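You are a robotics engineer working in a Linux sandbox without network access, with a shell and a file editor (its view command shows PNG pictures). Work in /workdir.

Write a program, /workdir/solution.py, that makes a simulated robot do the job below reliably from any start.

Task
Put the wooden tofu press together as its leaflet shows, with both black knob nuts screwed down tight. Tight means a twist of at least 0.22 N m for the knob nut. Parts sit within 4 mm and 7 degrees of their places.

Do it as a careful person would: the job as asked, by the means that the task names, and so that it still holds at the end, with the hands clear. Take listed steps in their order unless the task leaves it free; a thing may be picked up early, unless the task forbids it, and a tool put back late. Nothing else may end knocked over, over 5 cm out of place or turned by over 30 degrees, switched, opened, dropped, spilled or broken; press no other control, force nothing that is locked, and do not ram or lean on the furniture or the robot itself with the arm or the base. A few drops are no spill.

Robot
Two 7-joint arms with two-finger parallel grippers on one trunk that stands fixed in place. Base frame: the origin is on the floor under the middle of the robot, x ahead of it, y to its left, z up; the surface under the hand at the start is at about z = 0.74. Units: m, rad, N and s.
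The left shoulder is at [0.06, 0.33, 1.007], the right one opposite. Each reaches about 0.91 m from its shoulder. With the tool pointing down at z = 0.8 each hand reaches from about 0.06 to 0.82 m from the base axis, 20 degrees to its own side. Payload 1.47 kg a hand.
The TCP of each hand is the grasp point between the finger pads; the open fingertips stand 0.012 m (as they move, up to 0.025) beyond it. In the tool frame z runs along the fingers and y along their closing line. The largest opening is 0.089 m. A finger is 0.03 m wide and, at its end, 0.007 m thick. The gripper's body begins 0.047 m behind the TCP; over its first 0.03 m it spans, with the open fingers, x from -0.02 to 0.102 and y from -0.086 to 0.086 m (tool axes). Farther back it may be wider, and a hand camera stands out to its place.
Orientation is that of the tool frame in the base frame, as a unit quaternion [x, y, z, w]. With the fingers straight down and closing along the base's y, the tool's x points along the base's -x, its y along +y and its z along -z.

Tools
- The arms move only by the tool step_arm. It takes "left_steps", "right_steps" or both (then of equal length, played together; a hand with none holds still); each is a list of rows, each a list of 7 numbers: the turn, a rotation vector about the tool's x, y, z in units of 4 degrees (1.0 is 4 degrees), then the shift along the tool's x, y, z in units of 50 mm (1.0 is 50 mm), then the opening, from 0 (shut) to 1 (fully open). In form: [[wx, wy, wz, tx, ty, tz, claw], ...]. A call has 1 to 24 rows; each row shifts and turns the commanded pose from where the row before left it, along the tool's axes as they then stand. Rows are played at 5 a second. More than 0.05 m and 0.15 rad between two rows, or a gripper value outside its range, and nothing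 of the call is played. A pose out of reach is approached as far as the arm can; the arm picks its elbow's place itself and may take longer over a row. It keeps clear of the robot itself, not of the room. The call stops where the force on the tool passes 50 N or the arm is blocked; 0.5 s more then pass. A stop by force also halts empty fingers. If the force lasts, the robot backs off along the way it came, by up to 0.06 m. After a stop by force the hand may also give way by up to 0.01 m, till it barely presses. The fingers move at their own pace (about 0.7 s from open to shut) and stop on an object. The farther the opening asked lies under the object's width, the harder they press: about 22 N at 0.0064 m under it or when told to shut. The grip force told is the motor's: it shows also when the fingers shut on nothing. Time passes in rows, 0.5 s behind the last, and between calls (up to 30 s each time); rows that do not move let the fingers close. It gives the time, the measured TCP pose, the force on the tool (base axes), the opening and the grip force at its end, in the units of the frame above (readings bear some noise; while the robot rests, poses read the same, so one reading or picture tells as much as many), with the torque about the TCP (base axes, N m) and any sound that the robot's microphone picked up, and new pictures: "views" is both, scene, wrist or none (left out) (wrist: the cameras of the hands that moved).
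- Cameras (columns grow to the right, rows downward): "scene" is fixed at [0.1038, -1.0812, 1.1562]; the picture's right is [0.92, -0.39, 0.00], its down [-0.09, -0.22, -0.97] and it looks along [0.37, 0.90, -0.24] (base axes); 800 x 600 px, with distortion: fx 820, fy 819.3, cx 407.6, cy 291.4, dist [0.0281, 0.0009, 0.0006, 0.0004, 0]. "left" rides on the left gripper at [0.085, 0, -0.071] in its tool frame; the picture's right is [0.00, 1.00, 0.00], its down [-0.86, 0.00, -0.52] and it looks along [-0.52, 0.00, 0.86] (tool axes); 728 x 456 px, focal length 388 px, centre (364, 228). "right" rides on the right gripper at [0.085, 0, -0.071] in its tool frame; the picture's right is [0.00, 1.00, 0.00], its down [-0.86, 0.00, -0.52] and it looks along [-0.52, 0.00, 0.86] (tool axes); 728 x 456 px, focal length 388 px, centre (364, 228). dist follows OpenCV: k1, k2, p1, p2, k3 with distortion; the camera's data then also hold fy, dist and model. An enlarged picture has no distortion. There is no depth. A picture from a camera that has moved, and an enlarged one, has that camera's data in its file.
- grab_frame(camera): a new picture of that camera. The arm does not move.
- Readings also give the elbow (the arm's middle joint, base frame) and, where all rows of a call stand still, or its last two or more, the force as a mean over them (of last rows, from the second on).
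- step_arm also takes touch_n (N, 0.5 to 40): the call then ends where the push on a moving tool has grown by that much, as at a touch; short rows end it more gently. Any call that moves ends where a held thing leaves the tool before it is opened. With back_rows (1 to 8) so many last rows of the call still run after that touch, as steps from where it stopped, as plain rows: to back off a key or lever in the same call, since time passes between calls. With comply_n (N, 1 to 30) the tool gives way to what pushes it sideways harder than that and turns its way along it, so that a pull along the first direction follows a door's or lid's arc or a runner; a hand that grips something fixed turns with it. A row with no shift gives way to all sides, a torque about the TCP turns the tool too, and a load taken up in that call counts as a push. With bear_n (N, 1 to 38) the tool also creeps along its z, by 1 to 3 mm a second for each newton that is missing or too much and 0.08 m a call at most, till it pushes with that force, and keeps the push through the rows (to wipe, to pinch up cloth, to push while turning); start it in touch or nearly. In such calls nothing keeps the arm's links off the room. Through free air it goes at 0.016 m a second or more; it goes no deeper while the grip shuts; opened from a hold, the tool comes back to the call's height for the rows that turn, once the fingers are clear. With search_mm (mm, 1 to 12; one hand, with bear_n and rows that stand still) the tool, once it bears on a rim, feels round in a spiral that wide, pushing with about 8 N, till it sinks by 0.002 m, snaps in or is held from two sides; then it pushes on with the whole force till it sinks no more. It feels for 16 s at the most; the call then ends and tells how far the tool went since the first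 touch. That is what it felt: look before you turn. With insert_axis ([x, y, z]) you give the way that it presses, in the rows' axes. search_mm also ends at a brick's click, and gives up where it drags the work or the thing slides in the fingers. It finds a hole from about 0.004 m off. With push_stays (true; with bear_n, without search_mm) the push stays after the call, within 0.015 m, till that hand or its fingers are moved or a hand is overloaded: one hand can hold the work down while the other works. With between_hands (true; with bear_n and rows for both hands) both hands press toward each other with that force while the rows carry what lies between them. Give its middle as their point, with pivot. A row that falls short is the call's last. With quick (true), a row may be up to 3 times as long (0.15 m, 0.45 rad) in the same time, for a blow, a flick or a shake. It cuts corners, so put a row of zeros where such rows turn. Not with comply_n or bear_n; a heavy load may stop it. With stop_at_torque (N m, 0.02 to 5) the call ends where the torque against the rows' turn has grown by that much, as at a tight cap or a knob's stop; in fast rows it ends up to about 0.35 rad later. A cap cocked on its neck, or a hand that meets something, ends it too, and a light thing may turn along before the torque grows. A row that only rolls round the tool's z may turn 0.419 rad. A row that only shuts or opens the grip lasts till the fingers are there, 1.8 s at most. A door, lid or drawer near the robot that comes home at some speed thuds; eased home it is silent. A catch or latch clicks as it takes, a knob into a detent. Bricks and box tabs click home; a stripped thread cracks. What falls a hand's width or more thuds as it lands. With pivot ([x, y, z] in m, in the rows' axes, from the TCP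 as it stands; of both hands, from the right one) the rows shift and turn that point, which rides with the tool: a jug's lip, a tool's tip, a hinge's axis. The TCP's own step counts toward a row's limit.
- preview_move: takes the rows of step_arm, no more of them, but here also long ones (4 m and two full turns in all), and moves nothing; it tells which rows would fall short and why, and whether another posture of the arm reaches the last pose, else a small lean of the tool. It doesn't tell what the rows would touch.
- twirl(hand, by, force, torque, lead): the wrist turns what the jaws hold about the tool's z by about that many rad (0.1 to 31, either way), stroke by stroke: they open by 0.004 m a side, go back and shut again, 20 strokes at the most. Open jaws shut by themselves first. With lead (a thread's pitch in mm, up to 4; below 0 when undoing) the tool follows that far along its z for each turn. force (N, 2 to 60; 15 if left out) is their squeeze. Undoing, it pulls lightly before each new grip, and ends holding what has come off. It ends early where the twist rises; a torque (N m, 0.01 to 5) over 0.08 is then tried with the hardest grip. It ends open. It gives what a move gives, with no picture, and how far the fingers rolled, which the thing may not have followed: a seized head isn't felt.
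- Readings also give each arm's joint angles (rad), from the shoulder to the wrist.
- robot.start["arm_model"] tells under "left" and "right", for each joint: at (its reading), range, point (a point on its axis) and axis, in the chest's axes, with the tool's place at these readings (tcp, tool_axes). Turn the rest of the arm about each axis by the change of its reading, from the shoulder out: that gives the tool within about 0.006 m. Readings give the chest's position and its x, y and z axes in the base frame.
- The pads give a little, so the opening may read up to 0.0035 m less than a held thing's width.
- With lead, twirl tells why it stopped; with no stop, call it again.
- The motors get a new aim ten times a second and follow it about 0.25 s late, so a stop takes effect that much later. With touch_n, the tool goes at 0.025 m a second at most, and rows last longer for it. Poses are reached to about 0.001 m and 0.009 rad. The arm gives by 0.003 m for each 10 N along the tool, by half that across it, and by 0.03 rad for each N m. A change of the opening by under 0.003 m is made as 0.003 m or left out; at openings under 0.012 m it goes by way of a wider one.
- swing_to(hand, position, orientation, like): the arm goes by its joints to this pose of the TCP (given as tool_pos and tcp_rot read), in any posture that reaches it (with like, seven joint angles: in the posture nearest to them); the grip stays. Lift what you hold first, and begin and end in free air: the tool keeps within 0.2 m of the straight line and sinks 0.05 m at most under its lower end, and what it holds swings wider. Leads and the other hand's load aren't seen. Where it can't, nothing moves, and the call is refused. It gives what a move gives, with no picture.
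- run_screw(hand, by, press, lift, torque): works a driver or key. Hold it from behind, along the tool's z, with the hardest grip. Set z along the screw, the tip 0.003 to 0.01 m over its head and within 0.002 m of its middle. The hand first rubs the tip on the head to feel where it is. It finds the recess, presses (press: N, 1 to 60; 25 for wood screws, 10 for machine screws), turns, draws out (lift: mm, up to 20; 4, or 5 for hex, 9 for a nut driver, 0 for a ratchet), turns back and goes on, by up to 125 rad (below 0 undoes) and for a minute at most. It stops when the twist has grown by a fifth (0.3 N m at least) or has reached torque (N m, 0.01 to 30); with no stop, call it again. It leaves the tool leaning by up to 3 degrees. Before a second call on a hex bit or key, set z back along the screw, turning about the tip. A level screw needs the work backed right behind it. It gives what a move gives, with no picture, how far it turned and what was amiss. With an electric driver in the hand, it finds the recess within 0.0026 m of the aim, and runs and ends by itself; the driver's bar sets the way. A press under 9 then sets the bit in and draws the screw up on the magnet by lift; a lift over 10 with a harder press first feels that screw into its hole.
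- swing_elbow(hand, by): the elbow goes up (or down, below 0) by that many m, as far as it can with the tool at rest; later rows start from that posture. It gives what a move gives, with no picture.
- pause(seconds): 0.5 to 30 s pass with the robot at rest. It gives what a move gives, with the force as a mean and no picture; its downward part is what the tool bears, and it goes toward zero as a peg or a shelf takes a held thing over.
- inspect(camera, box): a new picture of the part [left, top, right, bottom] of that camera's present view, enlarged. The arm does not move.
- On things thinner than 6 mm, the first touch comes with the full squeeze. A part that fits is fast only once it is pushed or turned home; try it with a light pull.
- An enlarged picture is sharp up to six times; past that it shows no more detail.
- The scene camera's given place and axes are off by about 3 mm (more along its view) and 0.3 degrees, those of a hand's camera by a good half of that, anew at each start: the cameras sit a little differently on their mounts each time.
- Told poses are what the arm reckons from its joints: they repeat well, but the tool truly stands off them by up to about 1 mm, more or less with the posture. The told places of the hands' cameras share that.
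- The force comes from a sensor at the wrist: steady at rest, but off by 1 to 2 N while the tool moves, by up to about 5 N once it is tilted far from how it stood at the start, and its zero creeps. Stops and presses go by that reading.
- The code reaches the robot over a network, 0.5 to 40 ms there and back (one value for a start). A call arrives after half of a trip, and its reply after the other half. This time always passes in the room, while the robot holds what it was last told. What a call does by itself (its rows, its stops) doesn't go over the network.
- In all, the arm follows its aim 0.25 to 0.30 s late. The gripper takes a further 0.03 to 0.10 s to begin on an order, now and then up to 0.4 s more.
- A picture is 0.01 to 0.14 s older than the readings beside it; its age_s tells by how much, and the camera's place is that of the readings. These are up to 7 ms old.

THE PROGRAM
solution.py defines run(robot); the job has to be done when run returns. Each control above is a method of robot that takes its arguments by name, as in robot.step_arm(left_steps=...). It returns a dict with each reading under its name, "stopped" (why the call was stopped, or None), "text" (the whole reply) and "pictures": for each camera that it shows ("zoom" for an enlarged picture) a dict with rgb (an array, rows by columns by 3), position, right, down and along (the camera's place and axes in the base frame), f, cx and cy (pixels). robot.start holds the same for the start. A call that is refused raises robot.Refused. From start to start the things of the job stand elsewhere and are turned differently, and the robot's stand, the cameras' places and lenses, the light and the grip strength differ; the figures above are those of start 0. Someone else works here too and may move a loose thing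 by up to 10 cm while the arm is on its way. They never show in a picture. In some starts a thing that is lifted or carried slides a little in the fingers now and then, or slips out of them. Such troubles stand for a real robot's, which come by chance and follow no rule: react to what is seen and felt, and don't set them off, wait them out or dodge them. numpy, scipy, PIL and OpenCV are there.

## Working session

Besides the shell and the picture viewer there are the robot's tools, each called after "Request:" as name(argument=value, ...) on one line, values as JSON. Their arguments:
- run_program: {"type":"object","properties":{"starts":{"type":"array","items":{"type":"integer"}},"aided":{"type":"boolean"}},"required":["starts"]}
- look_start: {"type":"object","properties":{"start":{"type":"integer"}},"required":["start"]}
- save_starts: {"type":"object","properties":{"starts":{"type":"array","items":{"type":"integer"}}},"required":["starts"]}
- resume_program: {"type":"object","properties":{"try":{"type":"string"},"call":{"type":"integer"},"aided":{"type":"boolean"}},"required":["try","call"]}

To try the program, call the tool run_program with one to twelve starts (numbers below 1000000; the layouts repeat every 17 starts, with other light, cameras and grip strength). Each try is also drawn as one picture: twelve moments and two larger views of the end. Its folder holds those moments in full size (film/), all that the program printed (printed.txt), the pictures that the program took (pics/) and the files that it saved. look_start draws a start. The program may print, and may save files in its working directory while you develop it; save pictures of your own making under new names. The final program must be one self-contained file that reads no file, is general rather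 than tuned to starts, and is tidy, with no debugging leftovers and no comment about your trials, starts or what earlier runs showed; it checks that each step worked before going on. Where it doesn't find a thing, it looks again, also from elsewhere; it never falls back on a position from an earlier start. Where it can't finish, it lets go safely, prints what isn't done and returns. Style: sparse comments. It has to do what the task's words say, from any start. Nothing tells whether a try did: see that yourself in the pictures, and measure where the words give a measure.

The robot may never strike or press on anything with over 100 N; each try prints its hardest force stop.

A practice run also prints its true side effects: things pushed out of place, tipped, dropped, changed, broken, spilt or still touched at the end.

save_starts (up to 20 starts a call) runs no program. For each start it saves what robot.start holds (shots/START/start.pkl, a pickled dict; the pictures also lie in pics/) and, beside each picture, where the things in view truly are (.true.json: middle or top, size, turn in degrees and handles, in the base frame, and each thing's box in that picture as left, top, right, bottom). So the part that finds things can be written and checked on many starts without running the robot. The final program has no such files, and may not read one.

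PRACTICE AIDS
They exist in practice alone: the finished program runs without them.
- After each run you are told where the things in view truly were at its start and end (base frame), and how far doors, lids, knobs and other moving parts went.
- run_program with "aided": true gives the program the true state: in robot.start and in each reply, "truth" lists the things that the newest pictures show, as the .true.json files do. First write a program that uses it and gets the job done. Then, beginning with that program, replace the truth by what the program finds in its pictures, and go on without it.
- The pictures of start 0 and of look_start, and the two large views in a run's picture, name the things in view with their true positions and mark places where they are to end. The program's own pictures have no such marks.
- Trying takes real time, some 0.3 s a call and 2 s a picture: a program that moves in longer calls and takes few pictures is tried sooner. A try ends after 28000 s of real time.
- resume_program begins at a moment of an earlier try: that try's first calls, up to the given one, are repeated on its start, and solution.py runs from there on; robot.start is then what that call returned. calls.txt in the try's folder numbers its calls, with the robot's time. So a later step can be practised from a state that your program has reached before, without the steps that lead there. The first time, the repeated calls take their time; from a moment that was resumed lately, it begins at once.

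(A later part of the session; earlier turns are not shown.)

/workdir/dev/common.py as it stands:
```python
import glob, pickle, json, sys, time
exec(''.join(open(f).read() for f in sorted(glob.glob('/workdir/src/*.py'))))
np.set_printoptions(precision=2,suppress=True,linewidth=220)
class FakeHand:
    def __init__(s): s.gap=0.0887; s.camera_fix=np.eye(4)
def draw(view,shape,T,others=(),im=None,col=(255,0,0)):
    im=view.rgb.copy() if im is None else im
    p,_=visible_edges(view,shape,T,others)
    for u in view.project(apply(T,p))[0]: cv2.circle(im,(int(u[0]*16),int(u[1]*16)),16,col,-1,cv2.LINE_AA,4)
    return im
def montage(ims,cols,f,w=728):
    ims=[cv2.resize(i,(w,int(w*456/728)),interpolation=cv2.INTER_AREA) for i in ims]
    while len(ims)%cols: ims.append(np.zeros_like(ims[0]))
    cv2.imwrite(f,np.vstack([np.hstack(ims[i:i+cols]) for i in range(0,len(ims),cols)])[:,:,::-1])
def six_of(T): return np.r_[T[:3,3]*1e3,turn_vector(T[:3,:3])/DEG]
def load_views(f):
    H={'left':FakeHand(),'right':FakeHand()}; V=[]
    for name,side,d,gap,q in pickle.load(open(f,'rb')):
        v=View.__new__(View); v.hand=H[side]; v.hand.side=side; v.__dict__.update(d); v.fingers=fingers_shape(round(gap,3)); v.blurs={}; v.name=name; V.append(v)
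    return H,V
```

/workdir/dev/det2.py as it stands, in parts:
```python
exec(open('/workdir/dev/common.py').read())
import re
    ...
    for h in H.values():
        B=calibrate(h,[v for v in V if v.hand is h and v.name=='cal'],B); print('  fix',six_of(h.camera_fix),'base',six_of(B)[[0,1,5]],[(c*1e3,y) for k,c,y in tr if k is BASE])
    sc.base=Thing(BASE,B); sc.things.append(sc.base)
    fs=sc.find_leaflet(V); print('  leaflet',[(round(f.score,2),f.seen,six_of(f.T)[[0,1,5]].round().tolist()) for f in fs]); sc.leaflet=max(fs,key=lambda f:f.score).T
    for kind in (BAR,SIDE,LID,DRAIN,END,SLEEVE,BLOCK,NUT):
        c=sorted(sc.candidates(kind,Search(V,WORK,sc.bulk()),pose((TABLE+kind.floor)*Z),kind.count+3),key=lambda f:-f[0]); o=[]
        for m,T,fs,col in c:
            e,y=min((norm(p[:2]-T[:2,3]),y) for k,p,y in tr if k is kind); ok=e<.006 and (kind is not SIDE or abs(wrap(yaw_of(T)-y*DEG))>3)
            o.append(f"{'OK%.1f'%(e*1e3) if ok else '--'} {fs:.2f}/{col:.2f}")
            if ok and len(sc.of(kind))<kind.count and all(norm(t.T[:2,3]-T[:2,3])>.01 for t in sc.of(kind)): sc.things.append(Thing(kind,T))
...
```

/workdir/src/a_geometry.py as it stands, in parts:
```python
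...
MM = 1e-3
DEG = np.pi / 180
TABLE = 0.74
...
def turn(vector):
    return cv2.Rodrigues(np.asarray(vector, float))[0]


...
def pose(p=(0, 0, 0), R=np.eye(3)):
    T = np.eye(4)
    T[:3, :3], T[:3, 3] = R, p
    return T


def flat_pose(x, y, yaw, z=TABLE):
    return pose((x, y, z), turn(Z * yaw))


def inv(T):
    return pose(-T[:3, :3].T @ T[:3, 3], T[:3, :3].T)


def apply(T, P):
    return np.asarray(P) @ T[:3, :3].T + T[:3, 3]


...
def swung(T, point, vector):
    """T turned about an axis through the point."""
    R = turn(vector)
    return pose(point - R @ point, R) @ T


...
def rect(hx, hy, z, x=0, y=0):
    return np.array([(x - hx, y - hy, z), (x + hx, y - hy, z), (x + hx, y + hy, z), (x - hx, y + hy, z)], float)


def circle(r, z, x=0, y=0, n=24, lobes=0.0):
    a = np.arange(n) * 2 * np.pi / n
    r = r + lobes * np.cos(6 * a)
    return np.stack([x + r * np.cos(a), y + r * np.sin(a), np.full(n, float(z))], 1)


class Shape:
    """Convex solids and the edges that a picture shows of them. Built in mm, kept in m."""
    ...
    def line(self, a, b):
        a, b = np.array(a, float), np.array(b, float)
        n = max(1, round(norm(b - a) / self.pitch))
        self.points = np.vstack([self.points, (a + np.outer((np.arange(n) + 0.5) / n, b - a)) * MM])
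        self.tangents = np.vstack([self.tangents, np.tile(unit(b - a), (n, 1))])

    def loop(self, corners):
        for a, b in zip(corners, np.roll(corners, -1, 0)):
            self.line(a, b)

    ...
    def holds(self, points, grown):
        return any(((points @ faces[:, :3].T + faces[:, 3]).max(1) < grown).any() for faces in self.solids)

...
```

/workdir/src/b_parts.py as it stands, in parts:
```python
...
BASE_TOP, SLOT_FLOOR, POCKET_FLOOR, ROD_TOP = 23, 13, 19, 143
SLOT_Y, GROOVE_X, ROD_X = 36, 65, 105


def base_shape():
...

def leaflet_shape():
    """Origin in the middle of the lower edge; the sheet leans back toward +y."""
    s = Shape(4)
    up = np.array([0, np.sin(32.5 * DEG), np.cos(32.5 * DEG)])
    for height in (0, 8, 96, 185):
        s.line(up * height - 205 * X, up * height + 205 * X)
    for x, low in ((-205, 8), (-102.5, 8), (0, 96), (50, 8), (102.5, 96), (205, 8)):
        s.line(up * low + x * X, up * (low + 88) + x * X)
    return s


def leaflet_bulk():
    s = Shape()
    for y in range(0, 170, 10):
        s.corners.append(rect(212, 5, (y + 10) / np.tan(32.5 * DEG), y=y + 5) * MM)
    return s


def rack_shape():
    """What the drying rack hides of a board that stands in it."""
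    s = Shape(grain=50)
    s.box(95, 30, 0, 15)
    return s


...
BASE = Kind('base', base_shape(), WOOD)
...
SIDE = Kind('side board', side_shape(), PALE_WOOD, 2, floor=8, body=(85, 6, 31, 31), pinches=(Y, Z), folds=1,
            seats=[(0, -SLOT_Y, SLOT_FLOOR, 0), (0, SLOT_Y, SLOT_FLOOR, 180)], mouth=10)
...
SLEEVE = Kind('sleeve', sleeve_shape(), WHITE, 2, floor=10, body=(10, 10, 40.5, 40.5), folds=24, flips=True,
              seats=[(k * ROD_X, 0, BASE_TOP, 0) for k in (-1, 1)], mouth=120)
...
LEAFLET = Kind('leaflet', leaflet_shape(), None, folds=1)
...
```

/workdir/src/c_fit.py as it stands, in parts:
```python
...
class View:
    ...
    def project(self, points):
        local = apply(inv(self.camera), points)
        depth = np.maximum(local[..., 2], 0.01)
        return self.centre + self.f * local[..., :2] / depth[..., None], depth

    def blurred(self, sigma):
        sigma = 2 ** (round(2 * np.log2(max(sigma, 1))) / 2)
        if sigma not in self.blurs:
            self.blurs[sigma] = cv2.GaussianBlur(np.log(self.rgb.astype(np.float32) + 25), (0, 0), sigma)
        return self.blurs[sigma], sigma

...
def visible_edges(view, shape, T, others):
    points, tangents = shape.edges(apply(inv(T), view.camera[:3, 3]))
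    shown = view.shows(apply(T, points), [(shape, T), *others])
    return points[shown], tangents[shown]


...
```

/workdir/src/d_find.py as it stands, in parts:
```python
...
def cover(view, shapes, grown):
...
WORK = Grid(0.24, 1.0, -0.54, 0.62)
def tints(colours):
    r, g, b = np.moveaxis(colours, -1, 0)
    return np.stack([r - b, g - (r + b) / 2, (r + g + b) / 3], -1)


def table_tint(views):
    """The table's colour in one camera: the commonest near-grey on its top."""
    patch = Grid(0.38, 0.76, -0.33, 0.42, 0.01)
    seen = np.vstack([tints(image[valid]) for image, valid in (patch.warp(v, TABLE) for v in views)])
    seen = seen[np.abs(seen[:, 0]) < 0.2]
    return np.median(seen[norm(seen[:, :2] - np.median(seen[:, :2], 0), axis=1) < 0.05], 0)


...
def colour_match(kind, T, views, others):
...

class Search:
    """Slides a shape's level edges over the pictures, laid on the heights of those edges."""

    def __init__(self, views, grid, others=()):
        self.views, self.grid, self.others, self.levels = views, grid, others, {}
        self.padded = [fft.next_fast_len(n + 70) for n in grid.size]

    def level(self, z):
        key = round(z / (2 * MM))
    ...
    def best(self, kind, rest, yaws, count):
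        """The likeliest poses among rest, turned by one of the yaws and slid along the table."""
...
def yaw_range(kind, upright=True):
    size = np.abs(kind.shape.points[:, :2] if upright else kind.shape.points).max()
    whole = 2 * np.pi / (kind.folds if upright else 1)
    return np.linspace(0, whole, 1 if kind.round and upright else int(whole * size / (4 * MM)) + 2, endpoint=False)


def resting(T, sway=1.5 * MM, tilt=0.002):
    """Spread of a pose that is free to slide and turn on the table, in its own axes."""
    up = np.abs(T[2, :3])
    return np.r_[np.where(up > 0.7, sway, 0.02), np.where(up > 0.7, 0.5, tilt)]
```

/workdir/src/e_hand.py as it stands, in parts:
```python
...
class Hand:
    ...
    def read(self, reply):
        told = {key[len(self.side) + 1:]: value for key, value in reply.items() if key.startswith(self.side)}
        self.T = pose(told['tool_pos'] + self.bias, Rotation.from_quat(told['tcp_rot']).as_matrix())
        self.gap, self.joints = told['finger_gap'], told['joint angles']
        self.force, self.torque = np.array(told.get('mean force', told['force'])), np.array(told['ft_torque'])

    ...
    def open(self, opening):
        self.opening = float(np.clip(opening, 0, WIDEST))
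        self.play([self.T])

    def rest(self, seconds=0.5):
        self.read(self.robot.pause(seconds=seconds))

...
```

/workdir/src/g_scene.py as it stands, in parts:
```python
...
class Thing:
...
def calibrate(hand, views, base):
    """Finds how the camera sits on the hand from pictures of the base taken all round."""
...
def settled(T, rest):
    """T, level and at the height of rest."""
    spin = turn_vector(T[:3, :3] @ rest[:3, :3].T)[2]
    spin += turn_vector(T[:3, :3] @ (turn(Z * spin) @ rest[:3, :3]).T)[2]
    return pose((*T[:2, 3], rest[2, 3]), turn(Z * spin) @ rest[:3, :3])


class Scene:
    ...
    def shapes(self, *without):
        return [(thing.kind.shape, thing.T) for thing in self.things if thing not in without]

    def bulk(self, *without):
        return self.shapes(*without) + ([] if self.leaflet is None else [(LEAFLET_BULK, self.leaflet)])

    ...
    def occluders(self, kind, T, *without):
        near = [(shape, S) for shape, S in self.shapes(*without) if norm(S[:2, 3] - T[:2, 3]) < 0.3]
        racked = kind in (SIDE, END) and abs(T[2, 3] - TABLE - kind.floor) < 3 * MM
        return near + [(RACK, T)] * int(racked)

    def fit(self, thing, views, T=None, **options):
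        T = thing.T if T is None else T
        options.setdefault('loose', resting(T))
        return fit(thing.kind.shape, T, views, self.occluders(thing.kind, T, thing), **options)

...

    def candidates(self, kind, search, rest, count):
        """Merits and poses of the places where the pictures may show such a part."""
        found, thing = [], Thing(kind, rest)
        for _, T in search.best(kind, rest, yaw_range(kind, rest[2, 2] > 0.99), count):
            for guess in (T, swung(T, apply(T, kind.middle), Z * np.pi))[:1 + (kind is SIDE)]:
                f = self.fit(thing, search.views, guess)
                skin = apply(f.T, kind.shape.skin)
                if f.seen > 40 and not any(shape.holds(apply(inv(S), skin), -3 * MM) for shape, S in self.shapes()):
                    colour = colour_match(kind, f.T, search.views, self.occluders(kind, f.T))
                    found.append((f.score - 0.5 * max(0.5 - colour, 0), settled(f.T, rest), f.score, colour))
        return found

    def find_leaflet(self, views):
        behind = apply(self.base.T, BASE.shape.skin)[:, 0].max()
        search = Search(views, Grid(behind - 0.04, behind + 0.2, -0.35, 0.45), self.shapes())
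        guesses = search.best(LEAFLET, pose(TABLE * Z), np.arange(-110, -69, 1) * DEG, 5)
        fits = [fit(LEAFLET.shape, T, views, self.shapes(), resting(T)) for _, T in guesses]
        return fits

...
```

View /workdir/dev/m.png

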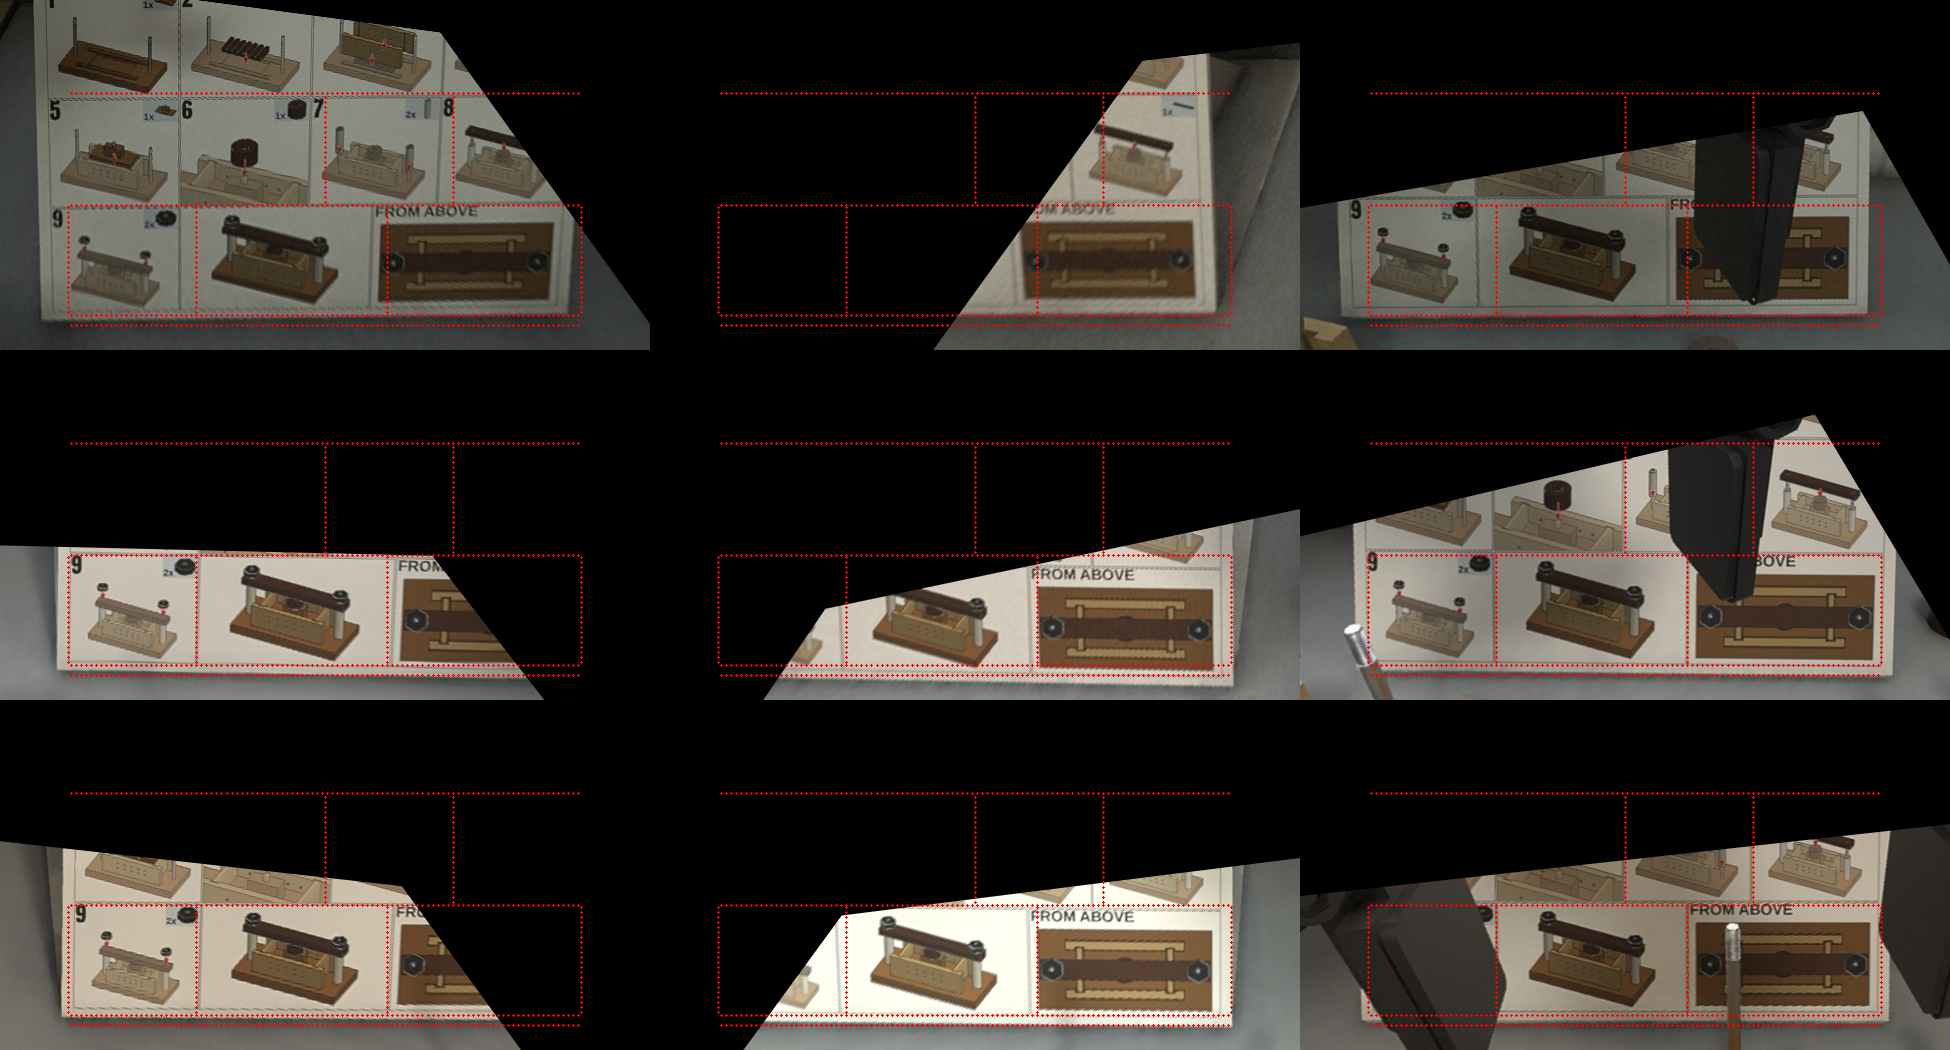

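```bash
cd /workdir && python3 - <<'EOF'
p='/workdir/src/b_parts.py'; s=open(p).read()
a=s.index('def leaflet_shape'); b=s.index('def rack_shape')
s=s[:a]+'''def leaflet_shape():
    """The sheet's lower outline and its brown picture. Origin in the middle of the lower edge; it leans toward +y."""
    s = Shape(3)
    lean = turn(X * (np.pi / 2 - LEAFLET_LEAN)).T
    s.loop(rect(70.5, 33, 0, x=127.5, y=46) @ lean)
    for k in (-1, 1):
        s.line(k * 213 * X, k * 110 * X)
        s.line(k * 213 * X, (k * 213, 100, 0) @ lean)
    return s


def leaflet_bulk():
    s = Shape()
    for y in range(0, 170, 10):
        s.corners.append(rect(215, 5, (y + 10) / np.tan(LEAFLET_LEAN), y=y + 5) * MM)
    return s


'''+s[b:]
s=s.replace("SLOT_Y, GROOVE_X, ROD_X = 36, 65, 105\n","SLOT_Y, GROOVE_X, ROD_X = 36, 65, 105\nLEAFLET_LEAN = 31 * DEG\n")
open(p,'w').write(s)

p='/workdir/src/d_find.py'; s=open(p).read()
a=s.index('class Search')
s=s[:a]+'''def bare_round(shape, T, views, others):
    """The share of the shape's surroundings that is bare table or a green holder."""
    found = [0.0]
    for view in views:
        scale = view.f / view.project(T[:3, 3])[1]
        ring = cover(view, [(shape, T)], 8 * MM * scale) > cover(view, [(shape, T)], 3 * MM * scale)
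        if ring.sum() > 200:
            ring &= cover(view, [(view.fingers, view.tool), *others], 3) == 0
            red, green, _ = (tints(view.blurred(1)[0][ring]) - view.hand.table_tint).T
            found += list((np.abs(red) < 0.16) & (np.abs(green) < 0.05) | (red < 0.05) & (green > 0.05))
    return float(np.mean(found))


'''+s[a:]
open(p,'w').write(s)

p='/workdir/src/g_scene.py'; s=open(p).read()
a=s.index('    def candidates'); b=s.index('    def find_leaflet')
s=s[:a]+'''    def merit(self, thing, views, T):
        """How surely the pictures show the thing at T. Each picture may be a little off."""
        kind, fine = thing.kind, dict(loose=(MM, MM, MM, 0.005, 0.005, 0.005), reaches=(2, 0.8))
        fits = [(self.fit(thing, [view], T, **fine), view) for view in views]
        fits = sorted(fits, key=lambda pair: -pair[0].seen / pair[1].project(T[:3, 3])[1] ** 2)[:4]
        seen, views = [f.seen for f, _ in fits], [view for _, view in fits]
        if max(seen) < 30:
            return 0.0
        edges, others = np.average([f.score for f, _ in fits], weights=seen), self.occluders(kind, T, thing)
        colour, bare = colour_match(kind, T, views, others), bare_round(kind.shape, T, views, self.bulk(thing))
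        self.last = (edges, colour, bare)
        return edges - 0.5 * max(0.6 - colour, 0) - 0.5 * max(0.9 - bare, 0)

    def candidates(self, kind, search, rest, count):
        """Merits and poses of the places where the pictures may show such a part."""
        found, thing = [], Thing(kind, rest)
        for _, T in search.best(kind, rest, yaw_range(kind, rest[2, 2] > 0.99), count):
            for guess in (T, swung(T, apply(T, kind.middle), Z * np.pi))[:1 + (kind is SIDE)]:
                T = self.fit(thing, search.views, guess, reaches=(5, 2.5, 1.5)).T
                if not any(shape.holds(apply(inv(S) @ T, kind.shape.skin), -3 * MM) for shape, S in self.shapes()):
                    found.append((self.merit(thing, search.views, T), settled(T, rest), self.last))
        return found

'''+s[b:]
s=s.replace("fit(LEAFLET.shape, T, views, self.shapes(), resting(T))","fit(LEAFLET.shape, T, views, self.shapes(), resting(T, tilt=0.02), (8, 4, 2))")
open(p,'w').write(s)
p='/workdir/dev/det2.py'; s=open(p).read()
s=s.replace("for m,T,fs,col in c:","for m,T,l in c[:kind.count+2]:").replace("{fs:.2f}/{col:.2f}\"","{m:.2f} ({l[0]:.2f} {l[1]:.2f} {l[2]:.2f})\"+('' if ok else f' {e*1e3:.0f}')").replace("six_of(f.T)[[0,1,5]].round().tolist()) for f in fs]","six_of(f.T)[[0,1,5]].round().tolist(),round(f.T[2,1]/DEG,1)) for f in fs[:3]]").replace("; print('  fix',six_of(h.camera_fix),'base',six_of(B)[[0,1,5]],[(c*1e3,y) for k,c,y in tr if k is BASE])","")
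open(p,'w').write(s)
EOF
python3 dev/det2.py runs/007_start7 runs/008_*
```

```text
runs/007_start7
  leaflet [(0.65, 1506, [840.0, 38.0, -94.0], np.float64(-1.5)), (0.41, 1791, [818.0, 118.0, -83.0], np.float64(1.2)), (0.39, 1508, [816.0, 36.0, -86.0], np.float64(0.8))]
  cross bar       OK1.0 0.95 (0.95 0.87 1.00) | -- 0.16 (0.38 0.44 0.61) 208 | -- 0.12 (0.39 0.26 0.70) 153
  side board      OK3.0 0.75 (0.81 0.89 0.77) | OK4.2 0.74 (0.85 0.93 0.69) | -- 0.70 (0.79 0.91 0.72) 3 | -- 0.67 (0.74 0.87 0.78) 3
  lid             OK2.2 0.88 (0.88 0.62 1.00) | -- 0.57 (0.75 0.24 0.99) 508 | -- 0.36 (0.63 0.53 0.43) 645
  drain board     OK0.8 0.92 (0.92 0.73 1.00) | -- 0.75 (0.82 0.63 0.77) 16 | -- 0.74 (0.75 0.63 0.88) 18
  end board       OK3.1 0.92 (0.92 0.78 0.96) | OK1.3 0.58 (0.70 0.93 0.67) | -- 0.33 (0.65 0.25 0.60) 606 | -- 0.31 (0.71 0.27 0.43) 214
  sleeve          OK1.4 0.92 (0.92 0.82 1.00) | OK1.0 0.78 (0.78 0.82 0.98) | -- 0.22 (0.26 0.75 0.83) 335 | -- 0.16 (0.19 0.84 0.84) 344
  pressing block  OK3.1 0.80 (0.82 0.56 1.00) | -- 0.35 (0.61 0.10 1.00) 277 | -- 0.32 (0.55 0.56 0.49) 384
  knob nut        OK2.1 0.82 (0.82 0.87 1.00) | OK2.4 0.79 (0.79 0.77 1.00) | -- 0.56 (0.56 0.72 1.00) 318 | -- 0.52 (0.52 0.77 0.96) 574
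  t 16.958691358566284
runs/008_start10
  leaflet [(0.64, 1371, [873.0, 141.0, -89.0], np.float64(0.9)), (0.37, 1538, [845.0, 287.0, -82.0], np.float64(1.1)), (0.43, 1554, [867.0, 333.0, -89.0], np.float64(-1.0))]
  cross bar       OK1.1 0.90 (0.90 0.80 1.00) | -- 0.24 (0.34 0.59 0.71) 19 | -- 0.23 (0.41 0.36 0.78) 143
  side board      OK1.8 0.88 (0.94 0.77 0.78) | OK1.2 0.75 (0.89 0.60 0.62) | -- 0.75 (0.80 0.70 0.80) 2 | -- 0.67 (0.80 0.58 0.65) 1
  lid             OK1.5 0.85 (0.86 0.57 1.00) | -- 0.24 (0.58 0.50 0.32) 704 | -- 0.19 (0.55 0.53 0.25) 695
  drain board     OK3.3 0.92 (0.92 0.60 1.00) | -- 0.76 (0.85 0.53 0.80) 14 | -- 0.65 (0.73 0.52 0.82) 20
  end board       OK1.6 0.86 (0.86 0.62 0.94) | OK1.7 0.68 (0.83 0.93 0.60) | -- 0.50 (0.76 0.50 0.48) 183 | -- 0.50 (0.69 0.24 0.87) 227
  sleeve          OK0.5 0.69 (0.69 0.76 1.00) | -- 0.61 (0.61 0.76 0.98) 613 | OK0.6 0.46 (0.52 0.48 1.00) | -- 0.34 (0.34 0.84 1.00) 15
  pressing block  OK0.8 0.74 (0.74 0.68 1.00) | -- 0.41 (0.58 0.61 0.56) 287 | -- 0.31 (0.57 0.08 1.00) 155
  knob nut        OK1.1 0.78 (0.78 0.81 1.00) | OK2.9 0.71 (0.71 0.72 1.00) | -- 0.51 (0.51 0.93 1.00) 566 | -- 0.48 (0.48 0.93 1.00) 395
  t 17.59231948852539
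runs/008_start11
  leaflet [(0.81, 1320, [703.0, 167.0, -87.0], np.float64(1.2)), (0.48, 1507, [677.0, 234.0, -79.0], np.float64(0.6)), (0.46, 1371, [680.0, 163.0, -81.0], np.float64(-0.4))]
  cross bar       OK0.8 0.94 (0.94 0.78 1.00) | -- 0.23 (0.33 0.56 0.73) 188 | -- 0.15 (0.39 0.32 0.71) 34
  side board      OK2.1 0.88 (0.91 0.87 0.84) | -- 0.82 (0.85 0.84 0.84) 2 | -- 0.75 (0.81 0.89 0.78) 2 | OK2.2 0.73 (0.81 0.92 0.73)
  lid             OK0.2 0.88 (0.88 0.61 1.00) | -- 0.34 (0.60 0.59 0.38) 642 | -- 0.18 (0.56 0.51 0.24) 679
  drain board     OK1.3 0.86 (0.86 0.74 1.00) | -- 0.77 (0.81 0.69 0.83) 18 | -- 0.71 (0.74 0.66 0.84) 16
  end board       OK0.7 0.84 (0.84 0.79 0.93) | OK2.2 0.64 (0.78 0.93 0.62) | -- 0.13 (0.57 0.64 0.02) 106 | -- 0.10 (0.54 0.68 0.02) 92
  sleeve          OK0.1 0.88 (0.89 0.58 0.98) | OK0.3 0.81 (0.88 0.70 0.76) | -- 0.41 (0.41 0.78 0.93) 20 | -- 0.38 (0.38 0.93 1.00) 21
  pressing block  OK0.4 0.83 (0.83 0.61 1.00) | -- 0.37 (0.59 0.68 0.47) 428 | -- 0.30 (0.56 0.09 1.00) 414
  knob nut        OK1.5 0.80 (0.80 0.92 1.00) | OK1.2 0.76 (0.76 0.69 1.00) | -- 0.38 (0.52 0.40 0.82) 691 | -- 0.31 (0.31 0.86 1.00) 490
  t 18.02319574356079
runs/008_start14
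  leaflet [(0.77, 1439, [821.0, 27.0, -89.0], np.float64(1.2)), (0.48, 1328, [811.0, 178.0, -88.0], np.float64(2.4)), (0.45, 1181, [808.0, 215.0, -87.0], np.float64(2.3))]
  cross bar       OK0.5 0.94 (0.94 0.80 1.00) | -- 0.16 (0.33 0.44 0.72) 210 | -- 0.13 (0.42 0.30 0.64) 209
  side board      OK0.5 0.95 (0.95 0.84 0.93) | OK0.8 0.91 (0.91 0.77 0.89) | -- 0.82 (0.82 0.69 0.90) 1 | -- 0.79 (0.82 0.69 0.84) 0
  lid             OK1.1 0.83 (0.87 0.51 1.00) | -- 0.71 (0.80 0.41 1.00) 567 | -- 0.38 (0.59 0.64 0.46) 730
  drain board     OK1.2 0.96 (0.96 0.78 1.00) | -- 0.83 (0.86 0.66 0.84) 17 | -- 0.78 (0.78 0.66 0.91) 17
  end board       OK2.0 0.90 (0.90 0.85 0.95) | OK1.5 0.88 (0.88 0.68 0.98) | -- 0.41 (0.67 0.55 0.42) 202 | -- 0.39 (0.71 0.35 0.51) 147
  sleeve          OK1.2 0.86 (0.86 0.61 1.00) | OK1.4 0.85 (0.90 0.49 1.00) | -- 0.45 (0.45 0.88 0.99) 414 | -- 0.44 (0.48 0.88 0.83) 397
  pressing block  OK1.2 0.89 (0.89 0.80 1.00) | -- 0.12 (0.41 0.77 0.33) 230 | -- 0.11 (0.53 0.65 0.06) 273
  knob nut        OK1.4 0.83 (0.83 0.79 1.00) | OK1.7 0.82 (0.82 0.81 1.00) | -- 0.55 (0.55 0.89 1.00) 283 | -- 0.55 (0.55 0.86 1.00) 189
  t 17.707740545272827
runs/008_start4
  leaflet [(0.63, 1466, [796.0, 39.0, -90.0], np.float64(-1.2)), (0.38, 1472, [769.0, 31.0, -80.0], np.float64(0.9)), (0.41, 1759, [779.0, 111.0, -84.0], np.float64(-0.0))]
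  cross bar       OK1.8 0.94 (0.94 0.77 1.00) | -- 0.10 (0.30 0.27 0.83) 89 | -- 0.04 (0.26 0.21 0.84) 190
  side board      OK0.7 0.82 (0.95 0.80 0.63) | OK0.6 0.81 (0.93 0.81 0.67) | -- 0.72 (0.76 0.64 0.81) 1 | -- 0.69 (0.73 0.71 0.82) 1
  lid             OK0.5 0.83 (0.87 0.52 1.00) | -- 0.33 (0.64 0.53 0.36) 755 | -- 0.32 (0.62 0.55 0.35) 749
  drain board     OK1.4 0.89 (0.90 0.58 0.97) | -- 0.74 (0.82 0.55 0.78) 16 | -- 0.70 (0.77 0.50 0.85) 18
  end board       OK0.7 0.83 (0.83 0.70 0.98) | OK0.8 0.78 (0.81 0.87 0.84) | -- 0.44 (0.67 0.67 0.44) 250 | -- 0.34 (0.67 0.24 0.58) 99
  sleeve          OK2.5 0.87 (0.87 0.60 1.00) | OK1.1 0.64 (0.71 0.47 1.00) | -- 0.42 (0.42 0.87 1.00) 617 | -- 0.23 (0.23 0.77 1.00) 486
  pressing block  OK1.1 0.89 (0.89 0.71 1.00) | -- 0.42 (0.61 0.64 0.52) 237 | -- 0.10 (0.40 0.77 0.29) 220
  knob nut        OK0.4 0.75 (0.75 0.83 1.00) | OK2.2 0.70 (0.70 0.74 0.89) | -- 0.49 (0.49 0.90 1.00) 387 | -- 0.45 (0.45 0.82 1.00) 331
  t 17.690072536468506
```

```bash
cd /workdir && python3 - <<'EOF'
exec(open('/workdir/dev/common.py').read())
H,V=load_views('/workdir/runs/008_start10/views.pkl'); ims=[]
for h in H.values(): h.table_tint=table_tint([v for v in V[:4] if v.hand is h]); calibrate(h,[v for v in V[4:] if v.hand is h],flat_pose(.697,.151,2*DEG))
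sc=Scene(); sc.base=Thing(BASE,flat_pose(.697,.151,2*DEG)); sc.things=[sc.base]; sc.leaflet=flat_pose(.873,.141,-89*DEG)
c=sorted(sc.candidates(SLEEVE,Search(V,WORK,sc.bulk()),pose((TABLE+.01)*Z),5),key=lambda f:-f[0])
for m,T,l in c[:3]:
    print(T[:3,3]); row=[]
    for v in V:
        f=fit(SLEEVE.shape,T,[v],loose=(MM, MM, MM, 0.005, 0.005, 0.005), reaches=(2, 0.8))
        if f.seen>20:
            u=v.project(apply(T,.06*Z))[0]; big=cv2.resize(cv2.getRectSubPix(v.rgb,(120,120),tuple(map(float,u))),(360,360),interpolation=cv2.INTER_CUBIC)
            for q in v.project(apply(f.T,visible_edges(v,SLEEVE.shape,f.T,())[0]))[0]: cv2.circle(big,tuple(((q-u+60)*3).astype(int).tolist()),1,(255,0,0),-1)
            cv2.putText(big,f'{f.score:.2f} {f.seen}',(5,20),0,.7,(255,255,0),2); row.append(big)
    ims.append(np.hstack((row+[np.zeros((360,360,3),np.uint8)]*5)[:5]))
cv2.imwrite('/workdir/dev/m.png',np.vstack(ims)[:,:,::-1])
EOF
```

```text
[ 0.75 -0.13  0.75]
[0.29 0.27 0.75]
[ 0.76 -0.2   0.75]
```

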